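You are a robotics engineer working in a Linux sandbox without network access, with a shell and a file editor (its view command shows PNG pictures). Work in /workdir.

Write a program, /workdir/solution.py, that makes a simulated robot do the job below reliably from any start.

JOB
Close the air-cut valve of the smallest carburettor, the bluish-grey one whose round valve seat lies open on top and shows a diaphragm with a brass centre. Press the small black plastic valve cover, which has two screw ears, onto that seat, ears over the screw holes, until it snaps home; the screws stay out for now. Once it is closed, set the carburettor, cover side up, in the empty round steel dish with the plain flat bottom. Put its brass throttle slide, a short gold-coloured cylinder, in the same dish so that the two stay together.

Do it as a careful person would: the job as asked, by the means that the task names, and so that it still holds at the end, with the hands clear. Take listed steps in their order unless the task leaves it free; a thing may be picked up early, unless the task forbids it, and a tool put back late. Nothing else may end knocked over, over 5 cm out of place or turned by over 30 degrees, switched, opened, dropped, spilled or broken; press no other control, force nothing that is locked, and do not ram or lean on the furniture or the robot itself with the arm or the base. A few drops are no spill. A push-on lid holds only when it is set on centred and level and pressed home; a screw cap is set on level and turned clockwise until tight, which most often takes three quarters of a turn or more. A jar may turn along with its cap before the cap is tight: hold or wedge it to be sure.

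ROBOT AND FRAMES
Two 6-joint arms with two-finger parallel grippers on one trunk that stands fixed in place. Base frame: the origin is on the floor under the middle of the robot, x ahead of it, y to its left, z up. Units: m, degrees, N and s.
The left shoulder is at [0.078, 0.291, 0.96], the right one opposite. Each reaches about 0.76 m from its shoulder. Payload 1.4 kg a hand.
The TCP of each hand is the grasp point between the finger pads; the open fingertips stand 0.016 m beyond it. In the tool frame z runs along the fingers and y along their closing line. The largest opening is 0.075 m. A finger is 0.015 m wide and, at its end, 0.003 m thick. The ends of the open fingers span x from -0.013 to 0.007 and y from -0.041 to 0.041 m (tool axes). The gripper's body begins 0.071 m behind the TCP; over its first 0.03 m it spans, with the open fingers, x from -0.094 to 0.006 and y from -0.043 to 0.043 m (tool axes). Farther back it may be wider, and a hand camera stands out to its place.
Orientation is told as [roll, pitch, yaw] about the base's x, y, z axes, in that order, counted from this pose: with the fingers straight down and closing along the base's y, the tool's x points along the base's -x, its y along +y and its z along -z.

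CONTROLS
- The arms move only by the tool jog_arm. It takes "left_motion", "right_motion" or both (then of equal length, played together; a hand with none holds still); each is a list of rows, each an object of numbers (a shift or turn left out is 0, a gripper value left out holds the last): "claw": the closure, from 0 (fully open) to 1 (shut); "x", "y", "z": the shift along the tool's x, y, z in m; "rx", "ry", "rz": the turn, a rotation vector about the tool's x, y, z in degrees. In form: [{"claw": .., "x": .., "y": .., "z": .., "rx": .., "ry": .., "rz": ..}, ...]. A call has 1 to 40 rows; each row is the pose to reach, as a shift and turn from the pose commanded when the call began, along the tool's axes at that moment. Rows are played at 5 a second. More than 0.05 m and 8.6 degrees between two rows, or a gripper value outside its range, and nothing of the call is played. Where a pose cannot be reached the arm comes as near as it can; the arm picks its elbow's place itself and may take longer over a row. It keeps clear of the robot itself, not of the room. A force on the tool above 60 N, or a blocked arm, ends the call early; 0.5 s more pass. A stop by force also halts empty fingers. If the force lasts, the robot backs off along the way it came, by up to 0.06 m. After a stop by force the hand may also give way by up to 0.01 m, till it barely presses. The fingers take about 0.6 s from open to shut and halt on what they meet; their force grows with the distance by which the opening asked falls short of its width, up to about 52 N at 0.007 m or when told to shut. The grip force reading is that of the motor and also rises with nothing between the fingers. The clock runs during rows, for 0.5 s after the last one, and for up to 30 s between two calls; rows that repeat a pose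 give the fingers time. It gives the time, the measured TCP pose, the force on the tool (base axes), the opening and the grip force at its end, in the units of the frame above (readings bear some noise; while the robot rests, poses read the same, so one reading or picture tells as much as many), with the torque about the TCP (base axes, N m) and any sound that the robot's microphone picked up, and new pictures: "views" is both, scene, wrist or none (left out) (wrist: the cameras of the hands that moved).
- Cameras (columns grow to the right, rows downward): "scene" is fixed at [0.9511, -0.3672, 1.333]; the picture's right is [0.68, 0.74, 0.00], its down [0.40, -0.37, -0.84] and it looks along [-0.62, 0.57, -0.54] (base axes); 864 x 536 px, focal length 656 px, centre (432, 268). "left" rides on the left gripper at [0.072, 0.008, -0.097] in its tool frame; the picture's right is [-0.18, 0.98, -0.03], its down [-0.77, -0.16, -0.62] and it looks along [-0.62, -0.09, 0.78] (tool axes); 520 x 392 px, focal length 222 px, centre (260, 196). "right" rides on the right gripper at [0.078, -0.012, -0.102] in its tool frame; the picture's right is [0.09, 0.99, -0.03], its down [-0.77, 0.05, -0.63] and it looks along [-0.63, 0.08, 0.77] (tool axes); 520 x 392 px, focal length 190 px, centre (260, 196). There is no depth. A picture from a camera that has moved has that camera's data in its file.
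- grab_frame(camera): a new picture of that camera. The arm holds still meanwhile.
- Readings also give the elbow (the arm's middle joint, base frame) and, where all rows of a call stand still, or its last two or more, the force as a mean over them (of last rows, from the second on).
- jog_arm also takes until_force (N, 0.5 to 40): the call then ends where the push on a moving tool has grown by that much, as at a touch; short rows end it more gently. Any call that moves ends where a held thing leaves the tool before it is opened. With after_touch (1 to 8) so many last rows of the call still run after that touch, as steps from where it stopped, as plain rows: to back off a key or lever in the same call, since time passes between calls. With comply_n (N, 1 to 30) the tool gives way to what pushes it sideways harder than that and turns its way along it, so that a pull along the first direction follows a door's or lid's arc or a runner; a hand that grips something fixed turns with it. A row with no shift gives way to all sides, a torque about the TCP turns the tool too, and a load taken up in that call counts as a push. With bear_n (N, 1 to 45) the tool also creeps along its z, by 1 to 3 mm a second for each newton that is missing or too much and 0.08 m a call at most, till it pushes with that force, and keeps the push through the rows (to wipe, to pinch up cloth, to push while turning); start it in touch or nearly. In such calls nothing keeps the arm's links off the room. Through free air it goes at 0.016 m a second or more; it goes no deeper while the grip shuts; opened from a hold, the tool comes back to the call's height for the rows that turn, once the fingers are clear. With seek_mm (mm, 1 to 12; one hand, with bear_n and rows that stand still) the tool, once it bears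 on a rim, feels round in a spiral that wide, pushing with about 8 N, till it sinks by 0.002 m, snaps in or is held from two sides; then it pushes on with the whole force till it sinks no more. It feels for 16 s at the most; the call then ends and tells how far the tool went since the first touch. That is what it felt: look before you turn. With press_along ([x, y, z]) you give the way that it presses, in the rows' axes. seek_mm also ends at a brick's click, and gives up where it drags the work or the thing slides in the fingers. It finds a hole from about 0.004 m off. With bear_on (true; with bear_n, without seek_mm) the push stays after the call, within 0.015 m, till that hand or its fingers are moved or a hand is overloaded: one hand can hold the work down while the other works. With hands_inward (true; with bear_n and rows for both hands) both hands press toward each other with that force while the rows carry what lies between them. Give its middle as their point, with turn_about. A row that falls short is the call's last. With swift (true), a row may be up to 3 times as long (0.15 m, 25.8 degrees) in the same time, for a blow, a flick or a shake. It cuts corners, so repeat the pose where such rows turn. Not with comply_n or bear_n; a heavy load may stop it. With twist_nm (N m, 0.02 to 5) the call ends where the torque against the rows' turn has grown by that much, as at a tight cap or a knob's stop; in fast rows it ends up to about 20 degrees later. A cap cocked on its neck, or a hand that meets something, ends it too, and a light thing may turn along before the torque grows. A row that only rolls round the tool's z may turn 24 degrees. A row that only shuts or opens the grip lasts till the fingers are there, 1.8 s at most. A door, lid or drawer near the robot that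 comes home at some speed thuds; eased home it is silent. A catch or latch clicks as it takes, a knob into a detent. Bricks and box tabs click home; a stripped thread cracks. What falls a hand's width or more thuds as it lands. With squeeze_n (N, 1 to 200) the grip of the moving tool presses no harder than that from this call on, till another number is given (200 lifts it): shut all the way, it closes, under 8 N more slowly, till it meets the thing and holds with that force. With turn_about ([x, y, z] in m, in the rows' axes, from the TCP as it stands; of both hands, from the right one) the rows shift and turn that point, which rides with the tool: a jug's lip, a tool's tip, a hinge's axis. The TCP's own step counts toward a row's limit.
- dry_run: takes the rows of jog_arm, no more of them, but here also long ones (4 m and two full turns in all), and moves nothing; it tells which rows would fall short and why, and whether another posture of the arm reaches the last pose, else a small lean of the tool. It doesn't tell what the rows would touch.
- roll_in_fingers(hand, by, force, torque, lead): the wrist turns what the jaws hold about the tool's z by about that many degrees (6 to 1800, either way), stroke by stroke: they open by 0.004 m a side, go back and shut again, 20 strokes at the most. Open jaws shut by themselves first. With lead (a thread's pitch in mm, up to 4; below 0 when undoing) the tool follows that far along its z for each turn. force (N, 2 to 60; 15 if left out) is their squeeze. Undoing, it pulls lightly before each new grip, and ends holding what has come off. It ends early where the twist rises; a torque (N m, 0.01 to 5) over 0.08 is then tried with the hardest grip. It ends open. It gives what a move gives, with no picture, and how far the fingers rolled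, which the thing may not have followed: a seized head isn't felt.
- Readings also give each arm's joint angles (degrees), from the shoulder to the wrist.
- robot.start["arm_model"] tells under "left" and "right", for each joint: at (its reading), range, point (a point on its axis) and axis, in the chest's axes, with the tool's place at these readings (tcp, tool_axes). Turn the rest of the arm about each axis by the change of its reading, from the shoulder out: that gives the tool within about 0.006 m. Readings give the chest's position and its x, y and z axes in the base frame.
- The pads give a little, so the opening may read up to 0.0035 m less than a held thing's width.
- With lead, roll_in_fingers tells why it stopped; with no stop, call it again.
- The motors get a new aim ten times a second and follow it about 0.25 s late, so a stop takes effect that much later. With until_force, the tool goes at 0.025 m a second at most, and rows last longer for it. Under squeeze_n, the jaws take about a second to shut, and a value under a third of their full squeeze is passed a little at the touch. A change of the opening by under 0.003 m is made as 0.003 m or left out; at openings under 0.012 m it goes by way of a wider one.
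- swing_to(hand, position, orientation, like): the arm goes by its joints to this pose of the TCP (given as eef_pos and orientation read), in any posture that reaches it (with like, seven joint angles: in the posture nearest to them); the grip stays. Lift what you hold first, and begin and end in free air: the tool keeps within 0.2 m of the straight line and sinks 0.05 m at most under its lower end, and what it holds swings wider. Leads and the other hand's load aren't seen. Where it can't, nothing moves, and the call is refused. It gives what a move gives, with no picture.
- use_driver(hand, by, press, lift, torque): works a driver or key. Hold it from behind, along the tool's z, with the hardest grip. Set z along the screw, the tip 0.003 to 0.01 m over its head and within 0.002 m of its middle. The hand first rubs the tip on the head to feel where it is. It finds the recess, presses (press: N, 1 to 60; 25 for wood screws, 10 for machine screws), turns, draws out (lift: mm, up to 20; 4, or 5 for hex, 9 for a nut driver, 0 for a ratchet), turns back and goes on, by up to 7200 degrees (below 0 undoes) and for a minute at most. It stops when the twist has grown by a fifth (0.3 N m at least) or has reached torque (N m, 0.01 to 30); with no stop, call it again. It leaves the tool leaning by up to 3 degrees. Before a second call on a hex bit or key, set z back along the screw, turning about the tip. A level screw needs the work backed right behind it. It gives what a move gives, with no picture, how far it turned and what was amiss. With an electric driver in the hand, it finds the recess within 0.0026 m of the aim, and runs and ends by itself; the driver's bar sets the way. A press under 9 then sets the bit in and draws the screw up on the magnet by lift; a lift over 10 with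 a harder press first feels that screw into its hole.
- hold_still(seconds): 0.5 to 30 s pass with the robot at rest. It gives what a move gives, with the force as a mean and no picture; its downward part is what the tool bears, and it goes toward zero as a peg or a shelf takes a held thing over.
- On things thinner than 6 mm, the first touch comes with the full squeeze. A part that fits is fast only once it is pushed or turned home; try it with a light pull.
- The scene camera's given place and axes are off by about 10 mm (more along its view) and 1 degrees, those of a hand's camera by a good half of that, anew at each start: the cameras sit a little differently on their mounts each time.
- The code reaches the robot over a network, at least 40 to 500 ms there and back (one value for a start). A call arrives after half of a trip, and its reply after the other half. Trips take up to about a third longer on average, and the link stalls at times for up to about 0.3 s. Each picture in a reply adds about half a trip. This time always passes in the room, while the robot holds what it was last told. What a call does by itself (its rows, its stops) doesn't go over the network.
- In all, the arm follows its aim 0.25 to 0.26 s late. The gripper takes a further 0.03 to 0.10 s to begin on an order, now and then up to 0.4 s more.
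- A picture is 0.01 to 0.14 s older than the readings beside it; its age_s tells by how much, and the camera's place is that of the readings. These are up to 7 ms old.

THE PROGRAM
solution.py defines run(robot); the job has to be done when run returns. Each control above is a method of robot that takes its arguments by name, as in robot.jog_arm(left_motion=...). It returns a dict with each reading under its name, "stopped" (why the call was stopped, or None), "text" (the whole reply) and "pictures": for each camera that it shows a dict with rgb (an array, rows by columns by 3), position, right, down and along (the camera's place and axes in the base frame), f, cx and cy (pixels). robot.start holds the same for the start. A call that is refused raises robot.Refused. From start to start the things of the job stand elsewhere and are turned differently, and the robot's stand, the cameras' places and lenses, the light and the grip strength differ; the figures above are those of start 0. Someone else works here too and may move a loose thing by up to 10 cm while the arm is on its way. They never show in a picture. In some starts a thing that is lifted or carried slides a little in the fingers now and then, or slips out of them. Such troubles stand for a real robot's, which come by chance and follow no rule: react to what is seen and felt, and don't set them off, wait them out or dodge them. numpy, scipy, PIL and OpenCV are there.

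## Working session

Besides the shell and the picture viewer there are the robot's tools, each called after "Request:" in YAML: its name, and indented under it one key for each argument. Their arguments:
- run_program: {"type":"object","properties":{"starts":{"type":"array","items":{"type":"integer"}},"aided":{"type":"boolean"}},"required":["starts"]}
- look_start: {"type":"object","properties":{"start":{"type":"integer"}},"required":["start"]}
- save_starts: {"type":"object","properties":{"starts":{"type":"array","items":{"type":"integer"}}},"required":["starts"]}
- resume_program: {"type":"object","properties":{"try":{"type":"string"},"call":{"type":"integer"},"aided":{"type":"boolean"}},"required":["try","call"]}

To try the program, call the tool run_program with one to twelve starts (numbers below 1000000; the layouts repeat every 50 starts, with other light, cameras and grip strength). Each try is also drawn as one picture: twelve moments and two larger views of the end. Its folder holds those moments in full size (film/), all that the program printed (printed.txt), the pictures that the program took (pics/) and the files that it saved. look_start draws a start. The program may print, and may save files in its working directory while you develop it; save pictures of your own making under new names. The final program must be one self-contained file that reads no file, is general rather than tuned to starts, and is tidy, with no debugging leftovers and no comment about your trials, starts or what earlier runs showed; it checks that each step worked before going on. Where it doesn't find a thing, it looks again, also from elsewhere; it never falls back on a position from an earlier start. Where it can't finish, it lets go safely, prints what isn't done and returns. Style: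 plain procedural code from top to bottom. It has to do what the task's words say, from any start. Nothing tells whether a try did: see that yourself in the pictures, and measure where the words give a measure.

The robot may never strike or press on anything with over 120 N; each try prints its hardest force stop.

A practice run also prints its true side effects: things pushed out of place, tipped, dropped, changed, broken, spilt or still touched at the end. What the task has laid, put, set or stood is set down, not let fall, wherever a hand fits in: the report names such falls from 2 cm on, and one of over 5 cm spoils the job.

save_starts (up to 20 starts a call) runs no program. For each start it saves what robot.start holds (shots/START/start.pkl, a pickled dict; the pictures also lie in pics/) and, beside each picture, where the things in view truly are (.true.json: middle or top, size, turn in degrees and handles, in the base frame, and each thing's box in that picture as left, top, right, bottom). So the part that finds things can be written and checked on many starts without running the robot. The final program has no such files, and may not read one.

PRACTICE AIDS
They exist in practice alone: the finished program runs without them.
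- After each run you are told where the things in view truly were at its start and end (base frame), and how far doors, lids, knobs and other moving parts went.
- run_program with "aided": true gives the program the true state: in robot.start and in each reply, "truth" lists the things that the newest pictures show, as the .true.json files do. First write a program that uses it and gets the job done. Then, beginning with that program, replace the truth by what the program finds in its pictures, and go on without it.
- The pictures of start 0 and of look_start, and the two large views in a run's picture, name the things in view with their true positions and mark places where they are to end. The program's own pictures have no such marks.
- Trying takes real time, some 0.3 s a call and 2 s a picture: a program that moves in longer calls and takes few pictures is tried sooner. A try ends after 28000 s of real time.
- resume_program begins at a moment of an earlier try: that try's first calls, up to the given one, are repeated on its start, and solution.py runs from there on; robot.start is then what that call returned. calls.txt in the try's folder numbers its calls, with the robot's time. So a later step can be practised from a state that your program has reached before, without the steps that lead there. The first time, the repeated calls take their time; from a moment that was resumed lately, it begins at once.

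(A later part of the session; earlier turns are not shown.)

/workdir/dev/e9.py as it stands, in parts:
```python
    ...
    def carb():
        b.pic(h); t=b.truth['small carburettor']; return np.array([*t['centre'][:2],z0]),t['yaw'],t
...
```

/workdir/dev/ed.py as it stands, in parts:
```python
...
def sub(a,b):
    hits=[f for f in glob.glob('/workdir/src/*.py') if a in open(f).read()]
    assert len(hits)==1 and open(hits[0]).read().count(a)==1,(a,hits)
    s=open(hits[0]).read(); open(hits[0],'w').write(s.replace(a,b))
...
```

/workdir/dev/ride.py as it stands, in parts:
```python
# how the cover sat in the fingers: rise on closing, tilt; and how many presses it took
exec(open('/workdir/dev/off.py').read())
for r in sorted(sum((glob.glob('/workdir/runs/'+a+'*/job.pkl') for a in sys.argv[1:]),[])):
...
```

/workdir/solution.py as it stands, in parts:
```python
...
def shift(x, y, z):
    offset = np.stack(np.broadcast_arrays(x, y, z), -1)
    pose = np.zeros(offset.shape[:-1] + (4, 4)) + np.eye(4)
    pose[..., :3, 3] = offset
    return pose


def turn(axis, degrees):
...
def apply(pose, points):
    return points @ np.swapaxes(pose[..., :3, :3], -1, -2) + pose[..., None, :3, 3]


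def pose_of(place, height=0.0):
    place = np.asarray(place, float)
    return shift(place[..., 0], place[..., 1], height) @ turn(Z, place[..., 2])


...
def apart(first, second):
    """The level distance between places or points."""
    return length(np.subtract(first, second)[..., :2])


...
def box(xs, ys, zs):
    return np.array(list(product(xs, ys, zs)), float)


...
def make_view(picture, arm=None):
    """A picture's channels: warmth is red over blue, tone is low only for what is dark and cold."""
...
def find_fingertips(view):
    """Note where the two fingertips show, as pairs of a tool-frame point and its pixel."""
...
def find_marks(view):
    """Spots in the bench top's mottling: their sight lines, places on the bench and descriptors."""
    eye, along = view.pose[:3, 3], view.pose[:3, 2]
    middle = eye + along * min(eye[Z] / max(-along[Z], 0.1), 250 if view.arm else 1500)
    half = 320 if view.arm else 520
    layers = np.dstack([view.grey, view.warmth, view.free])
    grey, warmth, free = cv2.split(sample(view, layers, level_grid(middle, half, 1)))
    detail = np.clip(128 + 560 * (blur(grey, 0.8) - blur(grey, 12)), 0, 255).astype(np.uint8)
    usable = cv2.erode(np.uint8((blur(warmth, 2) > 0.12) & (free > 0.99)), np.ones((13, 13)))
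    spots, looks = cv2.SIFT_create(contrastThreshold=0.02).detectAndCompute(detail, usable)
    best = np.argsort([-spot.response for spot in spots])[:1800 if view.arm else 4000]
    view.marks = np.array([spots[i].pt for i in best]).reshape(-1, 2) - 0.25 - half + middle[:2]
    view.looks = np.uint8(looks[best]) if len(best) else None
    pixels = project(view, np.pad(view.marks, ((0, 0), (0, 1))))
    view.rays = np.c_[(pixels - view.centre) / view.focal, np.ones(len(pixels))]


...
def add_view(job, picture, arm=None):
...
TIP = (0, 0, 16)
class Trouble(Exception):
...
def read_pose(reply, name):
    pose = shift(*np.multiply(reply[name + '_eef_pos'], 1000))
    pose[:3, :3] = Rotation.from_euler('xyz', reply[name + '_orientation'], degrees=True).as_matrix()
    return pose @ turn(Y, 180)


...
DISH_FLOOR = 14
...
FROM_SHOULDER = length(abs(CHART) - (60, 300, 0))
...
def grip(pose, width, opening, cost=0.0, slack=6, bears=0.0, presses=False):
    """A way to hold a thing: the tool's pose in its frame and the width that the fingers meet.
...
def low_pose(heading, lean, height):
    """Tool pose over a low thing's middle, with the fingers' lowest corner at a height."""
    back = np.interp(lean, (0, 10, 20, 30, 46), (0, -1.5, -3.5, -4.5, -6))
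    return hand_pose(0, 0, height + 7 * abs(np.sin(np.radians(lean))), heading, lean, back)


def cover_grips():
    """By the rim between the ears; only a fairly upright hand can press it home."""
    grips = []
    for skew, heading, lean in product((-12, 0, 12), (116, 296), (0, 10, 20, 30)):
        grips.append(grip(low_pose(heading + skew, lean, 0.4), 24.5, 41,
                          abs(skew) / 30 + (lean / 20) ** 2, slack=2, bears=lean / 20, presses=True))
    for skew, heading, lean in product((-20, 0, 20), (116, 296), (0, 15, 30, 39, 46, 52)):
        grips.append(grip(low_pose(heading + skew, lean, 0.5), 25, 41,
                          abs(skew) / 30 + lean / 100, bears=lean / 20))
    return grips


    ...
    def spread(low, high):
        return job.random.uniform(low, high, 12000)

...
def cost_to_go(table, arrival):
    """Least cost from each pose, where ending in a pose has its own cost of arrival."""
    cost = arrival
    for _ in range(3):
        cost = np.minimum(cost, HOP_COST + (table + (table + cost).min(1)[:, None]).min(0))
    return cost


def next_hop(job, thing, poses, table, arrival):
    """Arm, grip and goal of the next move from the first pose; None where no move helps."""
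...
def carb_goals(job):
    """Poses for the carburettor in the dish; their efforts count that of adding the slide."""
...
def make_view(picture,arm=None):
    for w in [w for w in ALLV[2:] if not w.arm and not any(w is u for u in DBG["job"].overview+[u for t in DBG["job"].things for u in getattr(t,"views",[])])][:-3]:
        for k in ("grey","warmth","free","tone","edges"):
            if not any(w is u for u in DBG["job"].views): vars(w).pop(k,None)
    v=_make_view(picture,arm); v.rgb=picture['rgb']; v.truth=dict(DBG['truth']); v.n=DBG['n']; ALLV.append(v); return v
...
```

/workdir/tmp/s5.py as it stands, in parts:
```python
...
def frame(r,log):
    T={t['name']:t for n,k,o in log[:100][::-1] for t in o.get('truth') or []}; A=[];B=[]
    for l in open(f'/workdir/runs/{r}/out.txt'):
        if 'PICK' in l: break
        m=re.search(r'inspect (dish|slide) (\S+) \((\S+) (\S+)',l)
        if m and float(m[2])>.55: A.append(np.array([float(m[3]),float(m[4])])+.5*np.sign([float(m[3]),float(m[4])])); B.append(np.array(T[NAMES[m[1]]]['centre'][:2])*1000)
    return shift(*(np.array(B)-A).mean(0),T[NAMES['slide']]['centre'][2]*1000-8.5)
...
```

```bash
cd /workdir && cat src/e_looking.py src/f_planning.py
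```

```text
# ---------------------------------------------------------------- looking

def look(job, arm):
    """Take a hand's picture, and learn from it where the hand truly is."""
    view = add_view(job, job.robot.grab_frame(camera=arm.name)['pictures'][arm.name], arm)
    calibrate(job, 2)
    arm.trim = view.pose @ invert(view.given)
    return view


def look_over(job):
    view = make_view(job.robot.grab_frame(camera='scene')['pictures']['scene'])
    view.pose = job.views[0].pose
    blank_out(view, [part for arm in job.arms for part in arm_parts(arm)])
    return view


def viewpoints(job, arm, target, nearest, farthest, height):
    """Reachable tool poses from which a point shows beside the fingers, with their joint angles."""
    def spread(low, high):
        return job.random.uniform(low, high, 12000)

    sight = turn(Y, spread(-26, -12)) @ turn(X, spread(-22, 22)) @ shift(0, 0, spread(nearest, farthest))
    seen_at = arm.mount[:3, 3] + sight[:, :3, 3]
    poses = (shift(*target) @ turn(Z, spread(-180, 180)) @ turn(Y, 180 - spread(-30, 50))
             @ turn(X, spread(-40, 40)) @ shift(*-seen_at.T))
    joints = rough_joints(arm, poses)
    reachable = np.minimum(joint_margin(joints), body_margin(arm.side, joints)) > 8
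    poses, joints = poses[reachable], joints[reachable]
    x, y, z = (apply(poses, hand_points(OPEN)) * [1, arm.side, 1]).min(1).T
    clear = (x > 170) & (y > -280) & (z > height)
    return poses[clear], joints[clear]


def look_at(job, target, distance, earlier=()):
    """Look at a point from as steeply above as a hand can, and not from where earlier views did."""
    options = []
    for arm in job.arms:
        poses, _ = viewpoints(job, arm, target, distance, distance + 250, TRAVEL_HEIGHT)
        sight = (poses @ arm.mount)[:, :3, 3] - target
        way = sight / length(sight)[:, None]
        cost = length(sight) / way[:, Z] ** 1.5 * (1.25 if arm.parked else 1)
        for view in earlier:
            other = view.pose[:3, 3] - target
            cost *= 1 + np.exp(-length(way - other / length(other)) ** 2 / 0.1)
        options += zip(cost, [arm] * len(cost), poses)
    if not options:
        return look_over(job)
    _, arm, pose = min(options, key=lambda option: option[0])
    call_up(job, arm)
    travel(job, arm, pose)
    return look(job, arm)


def overview(job):
    """Take fresh pictures from above, each time from other places, till they cover the bench."""
    map_bench(job)
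    job.overview = [look_over(job)]
    unseen = job.bench & (FROM_SHOULDER < 730)
    for side in (1, -1):
        for _ in range(7):
            need = blur(unseen, 12) * (CHART[..., Y] * side > 0)
            if need.max() < 0.3:
                break
            target = job.random.choice(CHART[need > 0.9 * need.max()])
            job.overview.append(look_at(job, target, 280))
            seen = cv2.erode(sharpness(job.overview[-1], CHART), np.ones((7, 7))) > 0.1
            unseen &= ~seen & (length(CHART - target) > 60)


def inspect(job, thing, guess):
    """Look at a place closely from two sides, for a thing in each of its guises."""
    target, views = (*guess[:2], thing.level + footing(job, thing, guess)), []
    for _ in range(2):
        views.append(look_at(job, target, max(150, 2.8 * thing.size), views))
    finds = []
    for looks in thing.guises:
        thing.looks = looks
        finds.append((*recognise(job, views, thing, guess), looks, views))
    return best(finds)


def locate(job, thing):
    """Find a thing where it was last, or else by searching the bench."""
    for attempt in range(3):
        if attempt or not job.overview:
            overview(job)
        finds, looks = [], thing.looks
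        for guess in search(job, job.overview, thing)[:3] if thing.place is None else [thing.place]:
            finds.append(inspect(job, thing, guess))
            if finds[-1][0] > thing.sure:
                break
        thing.score, thing.place, thing.looks, thing.views = best(finds)
        thing.known = thing.score > 0.82 * thing.sure
        if thing.known:
            return
        thing.place, thing.looks = None, looks
    raise Trouble(f'the {thing.name} is not to be found')


def take_stock(job):
    """Find whatever isn't known for sure, and see whether the cover lies on the seat."""
    for thing in job.things:
        if thing is job.cover and job.carb.looks is CARB_CLOSED:
            seat = resting(job, job.carb) @ COVER_HOME
            thing.score, place = refine(job.carb.views, thing, place_of(seat), seat[Z, 3] + 1)
            thing.place = None if job.snapped else place
        elif not thing.known:
            locate(job, thing)
    job.snapped &= job.carb.looks is CARB_CLOSED


def watch_dish(job, arm):
    """Take pictures with a hand and of the scene, and see that they don't show the dish elsewhere."""
    views, dish = [look(job, arm), look_over(job)], job.dish
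    finds = []
    for view in views:
        blank_out(view, [apply(tool_pose(arm), part) for part in arm.holding])
        finds.append(refine([view], dish, match([view], dish, dish.place, 112, np.zeros(1), 4)[1]))
    score, place = best(finds)
    if score > 0.72 * dish.sure and apart(place, dish.place) > 15:
        dish.place = place
        raise Trouble('the dish has been moved')
    return views


def confirm(job, arm, thing):
    """Make sure that a thing is still in its place; a clear, steep look also refines that place.

    A place that was doubted once and then borne out by close looks isn't doubted again.
    """
    views, height = watch_dish(job, arm), footing(job, thing, thing.place)
    finds = [refine([view], thing, thing.place, height) for view in views]
    there = any(score > 0.5 * thing.sure and apart(place, thing.place) < 6 for score, place in finds)
    if not there and apart(thing.doubted, thing.place) > 4:
        thing.doubted = thing.place
        raise Trouble(f'the {thing.name} may have been moved')
    score, place = finds[0]
    sight = views[0].pose[:3, 3] - (*place[:2], height + thing.level)
    if score > 0.82 * thing.score and sight[Z] > 0.65 * length(sight) and thing is not job.dish:
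        thing.place = place


def survey(job):
    """Show each hand's camera the bench from many postures, and calibrate from these pictures."""
    scene = add_view(job, job.robot.grab_frame(camera='scene')['pictures']['scene'])
    marks = scene.marks[length(scene.marks) < 800]
    middle = np.median(marks, 0) if len(marks) > 50 else (500, 0)
    for arm in job.arms:
        poses, joints = viewpoints(job, arm, (*middle, 0), 200, 480, TRAVEL_HEIGHT + 20)
        if len(poses) < 20:
            continue
        call_up(job, arm)
        novelty = np.full(len(poses), 1e3)
        distance = length((poses @ arm.mount)[:, :3, 3] - (*middle, 0))
        for width in (OPEN, OPEN, OPEN, 26, 26, 26, 26, OPEN, OPEN, OPEN):
            choice = np.argmax(novelty / distance)
            novelty = np.minimum(novelty, length((joints - joints[choice]) * [2, 1, 1, 1, 1, 0.6]))
            if abs(arm.width - width) > 3:
                set_fingers(job, arm, width)
            travel(job, arm, poses[choice])
            find_fingertips(add_view(job, job.robot.grab_frame(camera=arm.name)['pictures'][arm.name], arm))
        park(job, arm)
    calibrate(job, 12)
    scene.given, scene.slip, scene.doubt = scene.pose, np.zeros(6), scene.doubt / 1000
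    job.surveyed = True


def begin(robot):
    job = Record(robot=robot, arms=[], things=make_things(), random=np.random.default_rng(0),
                 views=[], overview=[], links=[], errors=np.zeros(len(ERROR_DOUBT)),
                 surveyed=False, snapped=False, stage=0, setbacks=0)
    job.dish, job.carb, job.cover, job.slide = job.things
    for name, side in (('left', 1), ('right', -1)):
        pose = read_pose(robot.start, name)
        joints = inverse(side, pose)
        job.arms.append(Record(
            name=name, side=side, joints=joints, aim=joints, command=joints, lead=np.zeros(6),
            load=0, holding=[], parked=False, zero=0, scale=0, sag=0, drift=np.eye(4),
            trim=np.eye(4), base=shift(0, 0, -ROUGH_BENCH),
            given_mount=invert(pose) @ camera_pose(robot.start['pictures'][name])))
    read(job, robot.start)
    return job


# ---------------------------------------------------------------- planning

HOP_COST = 2.0
APPROACH = shift(0, 0, -55)


def clearance(job, points, *ignored):
    """The least gap between each set of points and the things or the robot's own cross-bar.

    A set whose first point is in the dish is kept within the dish's wall, any other outside it.
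    """
    gap = np.maximum(points[..., X] - 140, points[..., Z] - 130)
    for thing in others(job, *ignored):
        local = apply(invert(resting(job, thing)), points)
        if thing is job.dish:
            out = length(local[..., :2]) - np.interp(local[..., Z], (DISH_FLOOR, 42), (62, 72))
            out = np.where(out[..., :1] < 0, np.maximum(-out, out - 14), out - 4)
            gap = np.minimum(gap, np.maximum(out, local[..., Z] - 42))
        else:
            for part in thing.parts:
                gap = np.minimum(gap, np.maximum(part.min(0) - local, local - part.max(0)).max(-1))
    return gap.min(-1)


def strain(arm, poses):
    """How awkward tool poses are for an arm; infinite where it can't reach them."""
    joints = rough_joints(arm, poses)
    margin = np.minimum(joint_margin(joints), body_margin(arm.side, joints))
    cost = (np.maximum(50 - joints[..., 2], 0) / 30) ** 2 + (np.maximum(15 - margin, 0) / 12) ** 2
    return np.where(margin > 3, cost, np.inf)


def efforts(job, thing, poses, *ignored, room=0, grips=None):
    """Cost of picking up or setting down a thing: a row for each arm and grip, a column for each pose."""
    table = []
    for arm, grip in product(job.arms, grips or thing.grips):
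        tool = poses @ grip.pose
        cost = grip.cost / 2 + strain(arm, tool) * (5 if grip.presses else 1)
        usable = np.isfinite(cost)
        tool = tool[usable]
        points = hand_points(grip.width + room if room else grip.opening)
        low = points[apply(grip.pose, points)[:, Z] < 60]
        gap = clearance(job, apply(tool, low), thing, *ignored)
        cost[usable] += np.where(gap > -3, (np.maximum(9 - gap, 0) / 6) ** 2, np.inf)
        cost[usable] += strain(arm, tool @ APPROACH) / 5
        cost[usable] += np.minimum(strain(arm, raised(tool, 55)) / 5, 2)
        table.append(cost)
    return np.array(table)


def from_clutter(job):
    """A map of the distance to whatever lies on the bench and has no part in the job."""
    clutter = blur(chart(job.overview, 'edges', 0), 3) > 0.2
    clutter |= cv2.dilate(chart(job.overview, 'warmth', 0), np.ones((19, 19))) < 0.15
    for thing in others(job):
        clutter &= apart(CHART, thing.place) > thing.size + 30
    return cv2.distanceTransform(np.uint8(~clutter), cv2.DIST_L2, 3) * CHART_STEP


def resting_poses(job, thing):
    """Where a thing is, followed by some poses on clear bench where it could be put meanwhile."""
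    free = (job.from_edge > 0.8 * thing.size + 14) & (from_clutter(job) > thing.size + 40)
    free &= (FROM_SHOULDER < 640) & (CHART[..., X] > 220) & (apart(CHART, thing.place) < 500)
    for other in others(job, thing):
        free &= apart(CHART, other.place) > thing.size + other.size + 20
    places = np.repeat(CHART[free], 6, axis=0)
    draw = np.maximum(np.repeat(FROM_SHOULDER[free], 6), 450) - job.random.gumbel(0, 100, len(places))
    places = places[np.argsort(draw)[:2000]]
    places[:, 2] = job.random.uniform(-180, 180, len(places))
    return np.vstack([[resting(job, thing)], pose_of(places)])


def cost_to_go(table, arrival):
    """Least cost from each pose, where ending in a pose has its own cost of arrival."""
    cost = arrival
    for _ in range(3):
        cost = np.minimum(cost, HOP_COST + (table + (table + cost).min(1)[:, None]).min(0))
    return cost


def next_hop(job, thing, poses, table, arrival):
    """Arm, grip and goal of the next move from the first pose; None where no move helps."""
    way = length(poses[:, :3, 3] - poses[0, :3, 3]) / 500
    total = HOP_COST + table[:, :1] + table + way + cost_to_go(table, arrival)
    if total.min() >= arrival[0]:
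        return None
    row, column = np.unravel_index(total.argmin(), total.shape)
    return *list(product(job.arms, thing.grips))[row], poses[column]


def slide_goals(job):
    """Poses for the slide in the dish beside the carburettor's flange, and their efforts."""
    poses = np.array([pose_of((*job.dish.place[:2], job.carb.place[2] + bearing), DISH_FLOOR + above)
                      @ shift(out, 0, 0) @ turn(Z, yaw) for bearing, out, yaw, above
                      in product(range(150, 241, 15), (37, 44), (60, 90, 120), (2, 9))])
    gap = clearance(job, apply(poses, SLIDE_PART[::5]), job.slide)
    cost = (np.maximum(8 - gap, 0) / 3) ** 2 + (poses[:, Z, 3] - DISH_FLOOR) / 6
    return poses[gap > 1], efforts(job, job.slide, poses[gap > 1], room=5) + cost[gap > 1]


def carb_goals(job):
    """Poses for the carburettor in the dish; their efforts count that of adding the slide."""
    poses = np.array([pose_of((*job.dish.place[:2], yaw)) @ shift(*aside, DISH_FLOOR)
                      for yaw, aside in product(range(0, 360, 20), ((14, 2), (8, -4)))])
    table, place = efforts(job, job.carb, poses, room=6), job.carb.place
    for column in np.flatnonzero(np.isfinite(table.min(0))):
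        job.carb.place = place_of(poses[column])
        table[:, column] += slide_goals(job)[1].min(initial=12)
    job.carb.place = place
    return poses, table


def plan_to_dish(job, thing):
    goals, last = carb_goals(job) if thing is job.carb else slide_goals(job)
    poses = resting_poses(job, thing)
    table = np.hstack([efforts(job, thing, poses), last])
    arrival = np.r_[np.full(len(poses), np.inf), np.zeros(len(goals))]
    return next_hop(job, thing, np.vstack([poses, goals]), table, arrival)


def pressing_efforts(job, carb_poses):
    """Cost of pressing the cover home, for each arm and grip and each pose of the carburettor."""
    seats = carb_poses @ COVER_HOME
    return np.array([(grip.cost if grip.presses else np.inf) + 6 * strain(arm, seats @ grip.pose)
                     + strain(arm, raised(seats, 55) @ grip.pose)
                     for arm, grip in product(job.arms, job.cover.grips)])


def plan_closing(job):
    """The thing to move next on the way to a closed valve, and its hop; a goal of None is the seat."""
    carb_poses, cover_poses = resting_poses(job, job.carb), resting_poses(job, job.cover)
    pressing = pressing_efforts(job, carb_poses)
    start = np.r_[0, np.full(len(cover_poses) - 1, np.inf)]
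    table = efforts(job, job.cover, cover_poses)
    unhindered = efforts(job, job.cover, cover_poses, job.carb)
    if np.isinf(unhindered[:, 0].min()):
        return job.cover, None
    here, elsewhere = ((pressing + (costs + cost_to_go(costs, start)).min(1)[:, None]).min(0)
                       for costs in (table, unhindered))
    moving = efforts(job, job.carb, carb_poses)
    onward = cost_to_go(moving, np.minimum((moving + carb_goals(job)[1].min(1)[:, None]).min(0), 30))
    hop = next_hop(job, job.carb, carb_poses, moving, np.r_[here[0], elsewhere[1:]] + 0.7 * onward)
    if hop or np.isinf(here[0]):
        return job.carb, hop
    direct = table + pressing[:, :1]
    arm, grip = list(product(job.arms, job.cover.grips))[direct[:, 0].argmin()]
    return job.cover, next_hop(job, job.cover, cover_poses, table, direct.min(0)) or (arm, grip, None)


def plan_drag(job):
    """Arm, hold and goal for dragging a carburettor that is too far off to be lifted."""
    start, handles = resting(job, job.carb), carb_handles()
    moves = np.vstack([np.zeros(3), job.random.uniform(-1, 1, (400, 3)) * (45, 45, 30)])
    swept = start @ pose_of(np.linspace(0, moves, 4)[1:])
    gap = clearance(job, apply(swept, np.vstack(CARB_PARTS)), job.carb).min(0)
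    ends = cell(swept[-1, :, :3, 3])
    gap = np.minimum(gap, np.minimum(job.from_edge, from_clutter(job))[ends] - job.carb.size)
    goals = swept[-1, gap >= min(gap[0], 8)]
    table = efforts(job, job.carb, goals, grips=handles)
    lifting = np.minimum(efforts(job, job.carb, goals).min(0), 8)
    total = table[:, :1] + table + lifting + length(abs(goals[:, :2, 3]) - (60, 300)) / 30
    if np.isinf(total.min()):
        raise Trouble('the carburettor is out of reach')
    row, column = np.unravel_index(total.argmin(), total.shape)
    return *list(product(job.arms, handles))[row], goals[column]
```

```bash
cd /workdir && cat src/g_handling.py src/z_run.py dev/tail.py
```

```text
# ---------------------------------------------------------------- handling

def holds(arm, grip):
    return abs(arm.width - grip.width) < grip.slack


def pick(job, thing, arm, grip):
    """Take a thing and lift it a little; gives the tool's pose in the thing's frame."""
    grip.cost += 0.6  # should this try fail, the next one leans toward another grip
    call_up(job, arm)
    set_fingers(job, arm, OPEN)
    travel(job, arm, raised(resting(job, thing), 25) @ grip.pose @ APPROACH)
    confirm(job, arm, thing)
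    pose = resting(job, thing) @ grip.pose
    set_fingers(job, arm, grip.opening)
    move(job, arm, pose @ APPROACH)
    near = pose @ shift(0, 0, -36 if thing is job.carb else -8)
    move(job, arm, near)
    settle(job, arm, near, 1.5)
    move(job, arm, pose, 3)
    settle(job, arm, pose, 0.6 if grip.presses else 1.3)
    if grip.bears:
        move(job, arm, raised(pose, -0.5), press=grip.bears)
    held = invert(resting(job, thing)) @ tool_pose(arm)
    set_fingers(job, arm, 0, squeeze_n=60)
    if not holds(arm, grip):
        let_go(job, arm, grip.opening)
        raise Trouble(f'the fingers missed the {thing.name}')
    held = held @ shift(0, (invert(held) @ grip.pose)[Y, 3], 0)
    arm.load, arm.holding = thing.weight, [apply(invert(held), part) for part in thing.parts]
    return held


def let_go(job, arm, opening):
    """Open the fingers and draw them back the way they point."""
    arm.load, arm.holding = 0, []
    set_fingers(job, arm, opening)
    pose = tool_pose(arm)
    move(job, arm, raised(pose, 6) @ shift(0, 0, -12), 3)
    move(job, arm, raised(pose, 25) @ APPROACH)


def carry(job, thing, arm, held, goal):
    """Bring a held thing over a goal, keeping it level and low, but above what lies on the way."""
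    joints = np.linspace(arm.joints, joints_for(arm, goal @ held), 30)
    places = np.array([place_of(pose) for pose in arm.trim @ true_pose(arm, joints) @ invert(held)])
    room = 24 if thing is job.carb else 15
    levels = np.arange(room, TRAVEL_HEIGHT + 10, 3)
    poses = pose_of(places, levels[:, None])
    clear = clearance(job, apply(poses, np.vstack(thing.parts)[::3]), thing) >= room
    clear &= clearance(job, apply(poses @ held, hand_points(arm.width)), thing) >= 12
    clear &= (levels[:, None] > 60) | (from_clutter(job)[cell(places)] > thing.size + 15)
    needed = np.where(clear, room, levels[:, None] + 3).max(0)
    heights = np.max(needed - np.maximum(apart(places, places[:, None]) - 20, 0), 1)
    path = pose_of(places, heights) @ held
    move(job, arm, path[0], 5)
    settle(job, arm, path[0], 3)
    follow(job, arm, joints_for(arm, path), 10)


def set_down(job, thing, arm, held, goal):
    """Lower a held thing onto a goal beneath it, and let go once it has got there.

    One that has tilted in the fingers touches early; an eased grip lets it right itself.
    """
    pose = goal @ held
    settle(job, arm, raised(pose, tool_pose(arm)[Z, 3] - pose[Z, 3]), 3)
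    move(job, arm, raised(pose, 12), 5)
    settle(job, arm, raised(pose, 12), 2.5)
    bottom = raised(pose, footing(job, thing, place_of(goal)) - goal[Z, 3] - 1)
    move(job, arm, bottom, 2, press=arm.load + 0.5)
    short = tool_pose(arm)[Z, 3] - pose[Z, 3]
    if short > 10 + thing.size / 5:
        raise Trouble(f'something is in the way of the {thing.name}')
    arm.load = 0
    if thing.weight or short > 4:
        set_fingers(job, arm, 0, squeeze_n=8)
        move(job, arm, bottom, press=3)
    follow(job, arm, arm.joints, 2)
    thing.place = place_of(goal)
    let_go(job, arm, arm.width + (8 if goal[Z, 3] else 16))


def put_aside(job, thing, arm, grip, held):
    """Set a thing down on clear bench nearby; if it has slipped out, note where."""
    if arm.width < 5:
        thing.place = place_of(tool_pose(arm) @ invert(held))
        return
    poses = resting_poses(job, thing)
    cost = efforts(job, thing, poses, grips=[grip])[0 if arm.side > 0 else 1]
    cost += apart(poses[:, :3, 3], tool_pose(arm)[:3, 3]) / 100
    cost[0] += 20
    carry(job, thing, arm, held, poses[cost.argmin()])
    set_down(job, thing, arm, held, poses[cost.argmin()])


def transfer(job, thing, arm, grip, goal):
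    held = pick(job, thing, arm, grip)
    try:
        carry(job, thing, arm, held, goal)
        if goal[Z, 3]:
            confirm(job, arm, job.dish)
        else:
            watch_dish(job, arm)
        set_down(job, thing, arm, held, goal)
    except Trouble:
        put_aside(job, thing, arm, grip, held)
        raise


def drag(job, arm, handle, goal):
    held = pick(job, job.carb, arm, handle)
    arm.load = 0
    move(job, arm, goal @ held, 2)
    job.carb.place = place_of(tool_pose(arm) @ invert(held))
    follow(job, arm, arm.joints, 2)
    let_go(job, arm, handle.opening)


# ---------------------------------------------------------------- closing the valve

def measure_hold(job, arm, held):
    """Hold the cover over plain bench beside the seat, and see how it sits in the fingers."""
    over_seat = raised(resting(job, job.carb) @ COVER_HOME, 18)
    poses = over_seat @ shift(*np.vstack([disc(0, 0, 50, 0), disc(0, 0, 80, 0)]).T)
    eye = (held @ arm.mount)[:3, 3]
    behind = apply(poses, np.linspace(0, -eye * over_seat[Z, 3] / eye[Z], 8))
    cost = (np.maximum(40 - clearance(job, behind, job.cover), 0) + strain(arm, poses @ held)
            + length(poses[:, :3, 3] - over_seat[:3, 3]) / 10)
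    move(job, arm, poses[cost.argmin()] @ held)
    view = look(job, arm)
    expected = tool_pose(arm) @ invert(held)
    score, place = refine([view], job.cover, place_of(expected), expected[Z, 3])
    if score < 0.5:
        raise Trouble('the valve cover has shifted in the fingers')
    if abs(wrap(place[2] - place_of(expected)[2])) < 6:  # less than a half-hidden cover can show
        place[2] = place_of(expected)[2]
    return invert(pose_of(place) @ invert(pose_of(place_of(expected))) @ expected) @ tool_pose(arm)


def press_cover(job, arm, held):
    """Press the held cover onto the seat, with small turns and shifts in turn, till it snaps home."""
    move(job, arm, raised(resting(job, job.carb) @ COVER_HOME, 55) @ held)
    confirm(job, arm, job.carb)
    home = resting(job, job.carb) @ COVER_HOME
    move(job, arm, raised(home, 12) @ held)
    for aside in (0, 0, 0), (0, 0, 3.5), (0, 0, -3.5), (2, 0, 0), (-1, 1.7, 0), (-1, -1.7, 0):
        pose = home @ pose_of(aside) @ held
        move(job, arm, raised(pose, 5), 3)
        settle(job, arm, raised(pose, 5), 0.5)
        move(job, arm, raised(pose, -1), 1.5, press=1.5)
        for force in (4, 8):
            move(job, arm, raised(pose, -1), press=force)
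            if job.snapped:
                follow(job, arm, arm.joints, 2, press=1)
                let_go(job, arm, arm.width + 10)
                return
    move(job, arm, raised(home, 18) @ held, 3)
    raise Trouble("the valve cover didn't snap home")


def fit_cover(job, arm, grip):
    held = pick(job, job.cover, arm, grip)
    job.carb.looks = CARB_OPEN
    try:
        carry(job, job.cover, arm, held, resting(job, job.carb) @ COVER_HOME)
        held = measure_hold(job, arm, held)
        press_cover(job, arm, held)
    except Trouble:
        put_aside(job, job.cover, arm, grip, held)
        raise


# ---------------------------------------------------------------- the job

STAGES = ['closing the valve', 'setting the carburettor in the dish', 'adding the throttle slide']
MOST_STEPS, MOST_SETBACKS = 36, 9


def advance(job):
    """See how the work stands and make the next move, if one is left."""
    if not job.surveyed:
        stand_back(job)
        survey(job)
    job.dish.known &= not job.snapped
    take_stock(job)
    if not job.snapped:
        job.stage, (thing, hop) = 0, plan_closing(job)
    elif not footing(job, job.carb, job.carb.place):
        job.stage, thing, hop = 1, job.carb, plan_to_dish(job, job.carb)
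    elif not footing(job, job.slide, job.slide.place):
        job.stage, thing, hop = 2, job.slide, plan_to_dish(job, job.slide)
    else:
        job.stage = len(STAGES)
        return
    thing.known = job.carb.known = False
    if hop is None and thing is job.carb:
        drag(job, *plan_drag(job))
    elif hop is None:
        raise Trouble(f'the {thing.name} is out of reach')
    elif hop[2] is None:
        fit_cover(job, *hop[:2])
    else:
        transfer(job, thing, *hop)


def stand_back(job):
    """Take both hands away from the work, empty and open."""
    for arm in job.arms:
        if not arm.parked:
            if arm.holding or tool_pose(arm)[Z, 3] < TRAVEL_HEIGHT:
                let_go(job, arm, 1.3 * arm.width)
            park(job, arm)
            set_fingers(job, arm, OPEN)


def attempt(job, step):
    """Tells whether a step went well; after a setback, everything has to be looked at again."""
    try:
        step(job)
    except (Trouble, job.robot.Refused) as trouble:
        print(f'Setback: {trouble}')
        job.setbacks += 1
        for thing in job.things:
            thing.known = False
        return False
    return True


def run(robot):
    job = begin(robot)
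    for _ in range(MOST_STEPS):
        if not attempt(job, advance):
            attempt(job, stand_back)
        if job.stage == len(STAGES) or job.setbacks > MOST_SETBACKS:
            break
    if not attempt(job, stand_back):
        attempt(job, stand_back)
    left = STAGES[job.stage:]
    print('Not done: ' + ', '.join(left) if left else 'Done')

# ======== development only
import pickle, time, traceback, builtins
np.set_printoptions(linewidth=200,precision=2,suppress=True)
_out=open('out.txt','w'); DBG={'log':[],'truth':{},'n':0,'t':0}
def dbg(*a):
    builtins.print(DBG['n'],*a,file=_out); _out.flush()
class Spy:
    def __init__(s,r):
        s.r=r; s.start=r.start; s.Refused=r.Refused; s.note('start',{},r.start)
    def note(s,n,k,o):
        DBG['log'].append((n,k,{a:b for a,b in o.items() if a!='pictures'})); DBG['t']=o.get('t',DBG['t'])
        for t in o.get('truth') or []: DBG['truth'][t['name']]=t
        if 't' in o: DBG['last']=o
        ex=[l for l in o['text'].split('\n') if l and not l.startswith(('left_','right_','chest','t:','truth','right joints','left joints','stops so far'))]
        if n not in('start','grab_frame') and (ex or o.get('stopped')): dbg('   >>',n,o.get('stopped'),str(ex)[:300])
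    def __getattr__(s,n):
        def f(**k):
            o=getattr(s.r,n)(**k); DBG['n']+=1; s.note(n,k,o); return o
        return f
_make_view=make_view; ALLV=[]
def make_view(picture,arm=None):
    for w in [w for w in ALLV[2:] if not w.arm and not any(w is u for u in DBG["job"].overview+[u for t in DBG["job"].things for u in getattr(t,"views",[])])][:-3]:
        for k in ("grey","warmth","free","tone","edges"):
            if not any(w is u for u in DBG["job"].views): vars(w).pop(k,None)
    v=_make_view(picture,arm); v.rgb=picture['rgb']; v.truth=dict(DBG['truth']); v.n=DBG['n']; ALLV.append(v); return v
_begin=begin
def begin(robot):
    DBG['job']=_begin(robot); return DBG['job']
_run=run
def run(robot):
    t0=time.process_time()
    try: _run(Spy(robot))
    except Exception: dbg(traceback.format_exc()); builtins.print('CRASH',traceback.format_exc()[-300:])
    finally:
        import resource; dbg('cpu %d'%(time.process_time()-t0),'sim %d'%DBG['t'],'MB',resource.getrusage(0).ru_maxrss//1024)
        job=DBG['job']; job.robot=None
        for v in ALLV:
            for k in ('grey','warmth','free','looks','tone','edges'): vars(v).pop(k,None)
        job.links=np.array(job.links,'f4')
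        keep=Record(**{k:v for k,v in vars(job).items() if k in('arms','views','links','errors','misfit')})
        pickle.dump((keep,ALLV,DBG['log']),open('job.pkl','wb'))
def _gs(g):
    z=g.pose[:3,2]; y=g.pose[:3,1]; h=np.degrees(np.arctan2(-y[0],y[1])); return 'w%d h%d l%d'%(g.width,round(h),round(np.degrees(np.arcsin(z[0]*np.cos(np.radians(h))+z[1]*np.sin(np.radians(h))))))
def _f(a): return '('+' '.join('%.1f'%x for x in np.ravel(a))+')'
def _wrap(name,before=None,after=None):
    f=globals().get(name)
    if f is None: return
    def g(*a,**k):
        s=before(*a,**k) if before else None
        try: r=f(*a,**k)
        except Trouble as t:
            if not getattr(t,'told',0): t.told=1; dbg('!! TROUBLE',name,t)
            raise
        if after: after(r,s,*a,**k)
        return r
    globals()[name]=g
_wrap('refine',None,lambda r,s,*a,**k: DBG.setdefault('ref',[]).append(r))
_wrap('inspect',None,lambda r,s,job,th,guess: dbg('inspect',th.name[-5:]+'*'*(r[2] is CARB_CLOSED),'%.2f'%r[0],'(%d %d %d)'%(*r[1][:2],wrap(r[1][2])),'moved %.1f'%length((r[1]-guess)[:2])))
_wrap('overview',lambda job: dbg('overview'))
def _look_after(r,s,job,arm): DBG['jump']=_f((tool_pose(arm)-s)[:3,3])+' n%d'%sum(l[0]==len(job.views)-1 for l in job.links)
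_wrap('look',lambda job,arm: tool_pose(arm),_look_after)
_confirm=confirm
def confirm(job,arm,th):
    DBG['ref']=[]; p=th.place
    try: _confirm(job,arm,th)
    finally: dbg(' confirm',th.name[-5:],*['%.2f %s'%(r[0],_f(r[1]-p)) for r in DBG['ref'][2:]],'D',*['%.2f/%d'%(r[0],apart(r[1],job.dish.place)) for r in DBG['ref'][:2]],'jump',DBG['jump'])
_wrap('pick',lambda job,th,arm,g: dbg('PICK',th.name[-5:],arm.name,_gs(g)),lambda r,s,job,th,arm,g: dbg(' held',_f(to_vector(r@invert(g.pose))),'w%.1f'%arm.width,'bend%d'%arm.joints[2]))
_wrap('set_down',lambda job,th,arm,held,goal: dbg(' set_down',_f(place_of(goal)),'z%d'%goal[2,3],'from z%d'%(tool_pose(arm)@invert(held))[2,3],'load%.1f'%arm.load,'w%.1f'%arm.width) or DBG.update(want=goal@held,held=held))
_wrap('let_go',lambda job,arm,o: dbg(' let_go w%.1f'%arm.width,_f(to_vector(DBG['held']@invert(DBG.pop('want'))@tool_pose(arm)@invert(DBG['held']))) if 'want' in DBG else ''))
_wrap('measure_hold',None,lambda r,s,job,arm,held: dbg(' in hand %.2f'%DBG['ref'][-1][0],_f(to_vector(held@invert(r))),'w%.1f'%arm.width))
_wrap('press_cover',lambda job,arm,held: DBG.update(held=held))
def _move_after(r,s,job,arm,pose,pace=8,press=0):
    if press>=1.5 and not arm.load: dbg('  press',press,_f(to_vector(invert(resting(job,job.carb)@COVER_HOME)@tool_pose(arm)@invert(DBG['held']))),'bend%d'%arm.joints[2],job.snapped)
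_wrap('move',None,_move_after)
_wrap('drag',lambda job,arm,h,goal: dbg('DRAG to',_f(place_of(goal))))
for _n in ('carry','locate','fit_cover','advance'): _wrap(_n)
```

```bash
cd /workdir && cp -r src tmp/src_034 && awk 'length>100{print FILENAME":"FNR": "length": "$0}' src/*.py; cat dev/ed.py; python -m pyflakes --version; python -m flake8 --version
```

```text
src/a_geometry.py:169: 104:     hand = apply(tool, np.vstack([box((-110, 110), (-70, 70), (-60, -150)), box([0], (-50, 50), [30])]))
src/b_cameras.py:49: 104:     view.grey, view.warmth, view.tone, view.edges = np.float16([grey, warmth, grey + 2 * warmth, edges])
src/b_cameras.py:154: 102:     """What it does to the joints that the readings' frame is off; near a stretched elbow it fades."""
src/c_motion.py:16: 101:     pose[:3, :3] = Rotation.from_euler('xyz', reply[name + '_orientation'], degrees=True).as_matrix()
src/c_motion.py:81: 102:     lead_in = np.linspace(arm.command, postures[0], 2 + int(abs(postures[0] - arm.command).sum() / 4))
src/c_motion.py:124: 101:     """Points on the fingers, the gripper's body and the camera with its stalk, in the tool frame."""
src/c_motion.py:125: 102:     points = [[TIP], box((-95, -45, 7), (-46, 0, 46), (-70, -95)), box((-75, -13), (-30, 30), [-170]),
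src/d_finding.py:113: 101:                           abs(skew) / 30 + (lean / 20) ** 2, slack=2, bears=lean / 20, presses=True))
src/d_finding.py:129: 102:     """Size is the radius, level the height of what shows best, sure the score of a clear sighting."""
src/e_looking.py:23: 105:     sight = turn(Y, spread(-26, -12)) @ turn(X, spread(-22, 22)) @ shift(0, 0, spread(nearest, farthest))
src/e_looking.py:114: 102:     """Take pictures with a hand and of the scene, and see that they don't show the dish elsewhere."""
src/e_looking.py:134: 101:     there = any(score > 0.5 * thing.sure and apart(place, thing.place) < 6 for score, place in finds)
src/e_looking.py:162: 108:             find_fingertips(add_view(job, job.robot.grab_frame(camera=arm.name)['pictures'][arm.name], arm))
src/f_planning.py:34: 106:     """Cost of picking up or setting down a thing: a row for each arm and grip, a column for each pose."""
src/f_planning.py:67: 102:     draw = np.maximum(np.repeat(FROM_SHOULDER[free], 6), 450) - job.random.gumbel(0, 100, len(places))
src/f_planning.py:93: 101:     poses = np.array([pose_of((*job.dish.place[:2], job.carb.place[2] + bearing), DISH_FLOOR + above)
src/f_planning.py:130: 103:     """The thing to move next on the way to a closed valve, and its hop; a goal of None is the seat."""
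src/f_planning.py:141: 101:     onward = cost_to_go(moving, np.minimum((moving + carb_goals(job)[1].min(1)[:, None]).min(0), 30))
src/f_planning.py:147: 102:     return job.cover, next_hop(job, job.cover, cover_poses, table, direct.min(0)) or (arm, grip, None)
src/g_handling.py:142: 102:     """Press the held cover onto the seat, with small turns and shifts in turn, till it snaps home."""
import glob,re
def sub(a,b):
    hits=[f for f in glob.glob('/workdir/src/*.py') if a in open(f).read()]
    assert len(hits)==1 and open(hits[0]).read().count(a)==1,(a,hits)
    s=open(hits[0]).read(); open(hits[0],'w').write(s.replace(a,b))
def fun(name,text):
    """replace a whole top-level function"""
    hits=[f for f in glob.glob('/workdir/src/*.py') if '\ndef '+name+'(' in open(f).read()]
    assert len(hits)==1,(name,hits)
    s=open(hits[0]).read(); i=s.index('\ndef '+name+'(')+1; m=re.search(r'\n\n\n',s[i:]); j=i+m.end() if m else len(s)
    open(hits[0],'w').write(s[:i]+(text.strip('\n')+'\n\n\n' if text else '')+s[j:])
python3.13: No module named pyflakes
python3.13: No module named flake8
```

```bash
cd /workdir && cat > tmp/tidy1.py <<'EOF'
import sys; sys.path.insert(0,'/workdir/dev')
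from ed import *
sub("""    hand = apply(tool, np.vstack([box((-110, 110), (-70, 70), (-60, -150)), box([0], (-50, 50), [30])]))
""","""    hand = apply(tool, np.vstack([box((-110, 110), (-70, 70), (-60, -150)),
                                  box([0], (-50, 50), [30])]))
""")
sub("""    view.grey, view.warmth, view.tone, view.edges = np.float16([grey, warmth, grey + 2 * warmth, edges])
""","""    view.grey, view.warmth, view.edges = np.float16([grey, warmth, edges])
    view.tone = np.float16(grey + 2 * warmth)
""")
sub('''"""What it does to the joints that the readings' frame is off; near a stretched elbow it fades."""''',
    '''"""The joints' share in the drift of the readings' frame; it fades near a stretched elbow."""''')
sub("""    pose = shift(*np.multiply(reply[name + '_eef_pos'], 1000))
    pose[:3, :3] = Rotation.from_euler('xyz', reply[name + '_orientation'], degrees=True).as_matrix()
""","""    position, angles = reply[name + '_eef_pos'], reply[name + '_orientation']
    pose = shift(*np.multiply(position, 1000))
    pose[:3, :3] = Rotation.from_euler('xyz', angles, degrees=True).as_matrix()
""")
sub("""    lead_in = np.linspace(arm.command, postures[0], 2 + int(abs(postures[0] - arm.command).sum() / 4))
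""","""    jump = abs(postures[0] - arm.command).sum()
    lead_in = np.linspace(arm.command, postures[0], 2 + int(jump / 4))
""")
sub('''    """Points on the fingers, the gripper's body and the camera with its stalk, in the tool frame."""
    points = [[TIP], box((-95, -45, 7), (-46, 0, 46), (-70, -95)), box((-75, -13), (-30, 30), [-170]),
''','''    """Points on the fingers, the gripper's body, the camera and its stalk, in the tool frame."""
    points = [[TIP], box((-95, -45, 7), (-46, 0, 46), (-70, -95)),
              box((-75, -13), (-30, 30), [-170]),
''')
sub("""        grips.append(grip(low_pose(heading + skew, lean, 0.4), 24.5, 41,
                          abs(skew) / 30 + (lean / 20) ** 2, slack=2, bears=lean / 20, presses=True))
""","""        grips.append(grip(low_pose(heading + skew, lean, 0.4), 24.5, 41,
                          abs(skew) / 30 + (lean / 20) ** 2,
                          slack=2, bears=lean / 20, presses=True))
""")
sub('''"""Size is the radius, level the height of what shows best, sure the score of a clear sighting."""''',
    '''"""Size is the radius, level the height of what shows best, sure the score of a clear find."""''')
sub("""    sight = turn(Y, spread(-26, -12)) @ turn(X, spread(-22, 22)) @ shift(0, 0, spread(nearest, farthest))
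""","""    sight = (turn(Y, spread(-26, -12)) @ turn(X, spread(-22, 22))
             @ shift(0, 0, spread(nearest, farthest)))
""")
sub('''"""Take pictures with a hand and of the scene, and see that they don't show the dish elsewhere."""''',
    '''"""Take pictures with a hand and of the scene, and see that the dish isn't elsewhere."""''')
sub("""    there = any(score > 0.5 * thing.sure and apart(place, thing.place) < 6 for score, place in finds)
""","""    there = any(score > 0.5 * thing.sure and apart(place, thing.place) < 6
                for score, place in finds)
""")
sub("""            find_fingertips(add_view(job, job.robot.grab_frame(camera=arm.name)['pictures'][arm.name], arm))
""","""            find_fingertips(add_view(job, photograph(job, arm.name), arm))
""")
sub("""def look(job, arm):
""","""def photograph(job, camera):
    return job.robot.grab_frame(camera=camera)['pictures'][camera]


def look(job, arm):
""")
sub("add_view(job, job.robot.grab_frame(camera=arm.name)['pictures'][arm.name], arm)","add_view(job, photograph(job, arm.name), arm)")
sub("make_view(job.robot.grab_frame(camera='scene')['pictures']['scene'])","make_view(photograph(job, 'scene'))")
sub("add_view(job, job.robot.grab_frame(camera='scene')['pictures']['scene'])","add_view(job, photograph(job, 'scene'))")
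sub('''"""Cost of picking up or setting down a thing: a row for each arm and grip, a column for each pose."""''',
    '''"""Cost of taking or leaving a thing: a row for each arm and grip, a column for each pose."""''')
sub("""    draw = np.maximum(np.repeat(FROM_SHOULDER[free], 6), 450) - job.random.gumbel(0, 100, len(places))
    places = places[np.argsort(draw)[:2000]]
""","""    distance = np.maximum(np.repeat(FROM_SHOULDER[free], 6), 450)
    places = places[np.argsort(distance - job.random.gumbel(0, 100, len(places)))[:2000]]
""")
sub("""    poses = np.array([pose_of((*job.dish.place[:2], job.carb.place[2] + bearing), DISH_FLOOR + above)
                      @ shift(out, 0, 0) @ turn(Z, yaw) for bearing, out, yaw, above
""","""    middle = np.array([*job.dish.place[:2], job.carb.place[2]])
    poses = np.array([pose_of(middle + (0, 0, bearing), DISH_FLOOR + above)
                      @ shift(out, 0, 0) @ turn(Z, yaw) for bearing, out, yaw, above
""")
sub('''"""The thing to move next on the way to a closed valve, and its hop; a goal of None is the seat."""''',
    '''"""The thing to move next toward a closed valve, and its hop; a goal of None is the seat."""''')
sub("""    onward = cost_to_go(moving, np.minimum((moving + carb_goals(job)[1].min(1)[:, None]).min(0), 30))
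""","""    into_dish = (moving + carb_goals(job)[1].min(1)[:, None]).min(0)
    onward = cost_to_go(moving, np.minimum(into_dish, 30))
""")
sub("""    return job.cover, next_hop(job, job.cover, cover_poses, table, direct.min(0)) or (arm, grip, None)
""","""    hop = next_hop(job, job.cover, cover_poses, table, direct.min(0))
    return job.cover, hop or (arm, grip, None)
""")
sub("""    best = np.argsort([-spot.response for spot in spots])[:1800 if view.arm else 4000]
    view.marks = np.array([spots[i].pt for i in best]).reshape(-1, 2) - 0.25 - half + middle[:2]
    view.looks = np.uint8(looks[best]) if len(best) else None
""","""    kept = np.argsort([-spot.response for spot in spots])[:1800 if view.arm else 4000]
    view.marks = np.array([spots[i].pt for i in kept]).reshape(-1, 2) - 0.25 - half + middle[:2]
    view.looks = np.uint8(looks[kept]) if len(kept) else None
""")
EOF
python tmp/tidy1.py && awk 'length>100{print FILENAME":"FNR": "length": "$0}' src/*.py; cat src/*.py | sed -e :a -e '/^\n*$/{$d;N;ba' -e '}' > solution.py && python -c "import solution" && tail -5 solution.py && grep -n "truth\|open(\|pickle" solution.py; cat > f.sh <<'EOF'
#!/bin/sh
cat /workdir/src/*.py | sed -e :a -e '/^\n*$/{$d;N;ba' -e '}' > /workdir/solution.py && python -m py_compile /workdir/solution.py
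EOF
chmod +x f.sh; ./f.sh; wc solution.py; df -h /workdir | tail -1
```

```text
src/g_handling.py:142: 102:     """Press the held cover onto the seat, with small turns and shifts in turn, till it snaps home."""
            break
    if not attempt(job, stand_back):
        attempt(job, stand_back)
    left = STAGES[job.stage:]
    print('Not done: ' + ', '.join(left) if left else 'Done')
 1486  8362 66826 solution.py
/dev/vda        252G   12G   70G  14% /
```

```bash
cd /workdir && python - <<'EOF'
import sys; sys.path.insert(0,'/workdir/dev')
from ed import *
sub('"""Press the held cover onto the seat, with small turns and shifts in turn, till it snaps home."""','"""Press the held cover onto the seat, trying small turns and shifts, till it snaps home."""')
EOF
./f.sh; awk 'length>100' solution.py; md5sum solution.py
```

```text
788e1a920c1d080f697bc5e0f335224c  solution.py
```

Request:
run_program:
  starts: [40,41,42,43,44]
  aided: false

```text
start 40: the program ran to its end; ended at 979 s after 348 calls; force stops 0; side effects: none; picture: runs/035_start40/film.png
truly, at the start (base frame, m): small carburettor middle [0.692, 0.06, 0.806], turned -158.0 degrees; steel parts dish middle [0.637, 0.211, 0.803], turned -86.0 degrees; brass throttle slide middle [0.531, 0.16, 0.791], turned -104.0 degrees; valve diaphragm middle [0.666, 0.084, 0.827]
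truly, at the end (base frame, m): small carburettor middle [0.647, 0.221, 0.82], turned 39.0 degrees; steel parts dish middle [0.637, 0.211, 0.803], turned -86.0 degrees; brass throttle slide middle [0.601, 0.185, 0.805], turned 130.0 degrees
Done

start 41: the program ran to its end; ended at 1611 s after 438 calls; force stops 0; side effects: none; picture: runs/035_start41/film.png
truly, at the start (base frame, m): small carburettor middle [0.709, -0.047, 0.806], turned -167.0 degrees; steel parts dish middle [0.596, 0.149, 0.804], turned -138.0 degrees; brass throttle slide middle [0.491, -0.062, 0.791], turned 79.0 degrees
truly, at the end (base frame, m): small carburettor middle [0.61, 0.156, 0.82], turned 20.0 degrees; steel parts dish middle [0.596, 0.149, 0.804], turned -138.0 degrees; brass throttle slide middle [0.491, -0.062, 0.791], turned 79.0 degrees
truly, parts that move: parts scale tare button slides from 0 (shut) to 2 (open) mm: -0 at the start, -0 to -0 on the way, -0 at the end
Setback: the throttle slide is out of reach
Setback: the throttle slide is out of reach
Setback: the throttle slide is out of reach
Setback: the throttle slide is out of reach
Setback: the throttle slide is out of reach
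Setback: the throttle slide is out of reach
Setback: the throttle slide is out of reach
Setback: the throttle slide is out of reach
Setback: the throttle slide is out of reach
Setback: the throttle slide is out of reach
Not done: adding the throttle slide

start 42: the program ran to its end; ended at 872 s after 290 calls; force stops 0; side effects: none; picture: runs/035_start42/film.png
truly, at the start (base frame, m): small carburettor middle [0.662, -0.047, 0.806], turned 46.0 degrees; steel parts dish middle [0.642, 0.2, 0.804], turned -122.0 degrees; brass throttle slide middle [0.698, 0.05, 0.791], turned -51.0 degrees
truly, at the end (base frame, m): small carburettor middle [0.654, 0.19, 0.82], turned -42.0 degrees; steel parts dish middle [0.642, 0.2, 0.804], turned -123.0 degrees; brass throttle slide middle [0.618, 0.231, 0.805], turned 27.0 degrees
Done

start 43: the program ran to its end; ended at 1088 s after 356 calls; force stops 0; side effects: none; picture: runs/035_start43/film.png
truly, at the start (base frame, m): small carburettor middle [0.677, -0.062, 0.811], turned 16.0 degrees; steel parts dish middle [0.664, 0.256, 0.808], turned 164.0 degrees; brass throttle slide middle [0.635, 0.052, 0.796], turned 89.0 degrees
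truly, at the end (base frame, m): small carburettor middle [0.638, 0.329, 0.825], turned 39.0 degrees; steel parts dish middle [0.629, 0.317, 0.808], turned 163.0 degrees; brass throttle slide middle [0.594, 0.291, 0.81], turned -49.0 degrees
Done

start 44: the program ran to its end; ended at 913 s after 273 calls; force stops 0; side effects: none; picture: runs/035_start44/film.png
truly, at the start (base frame, m): small carburettor middle [0.322, -0.014, 0.802], turned -22.0 degrees; steel parts dish middle [0.417, 0.216, 0.799], turned -175.0 degrees; brass throttle slide middle [0.195, 0.048, 0.787], turned -83.0 degrees; valve diaphragm middle [0.325, -0.049, 0.823]; black valve cover middle [0.366, -0.151, 0.783], turned -86.0 degrees; wire brush middle [0.418, 0.462, 0.799], turned -120.0 degrees; paper offcut middle [0.642, -0.01, 0.796], its own corners [[0.604, 0.037, 0.79], [0.633, -0.06, 0.779], [0.659, -0.046, 0.794], [0.673, 0.033, 0.821]], 100% lying open
truly, at the end (base frame, m): small carburettor middle [0.333, 0.15, 0.816], turned 166.0 degrees; steel parts dish middle [0.352, 0.145, 0.799], turned -175.0 degrees; brass throttle slide middle [0.395, 0.14, 0.801], turned 86.0 degrees; wire brush middle [0.418, 0.462, 0.799], turned -120.0 degrees; black valve cover middle [0.325, 0.184, 0.843], turned 165.0 degrees; valve diaphragm middle [0.324, 0.184, 0.837]; small cleaning brush middle [0.522, 0.5, 0.787], turned -99.0 degrees; long paper towel middle [0.607, -0.476, 0.78], its own corners [[0.512, -0.401, 0.779], [0.5, -0.5, 0.779], [0.701, -0.508, 0.781], [0.63, -0.413, 0.781]], 100% lying open
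Setback: the dish has been moved
Done
```

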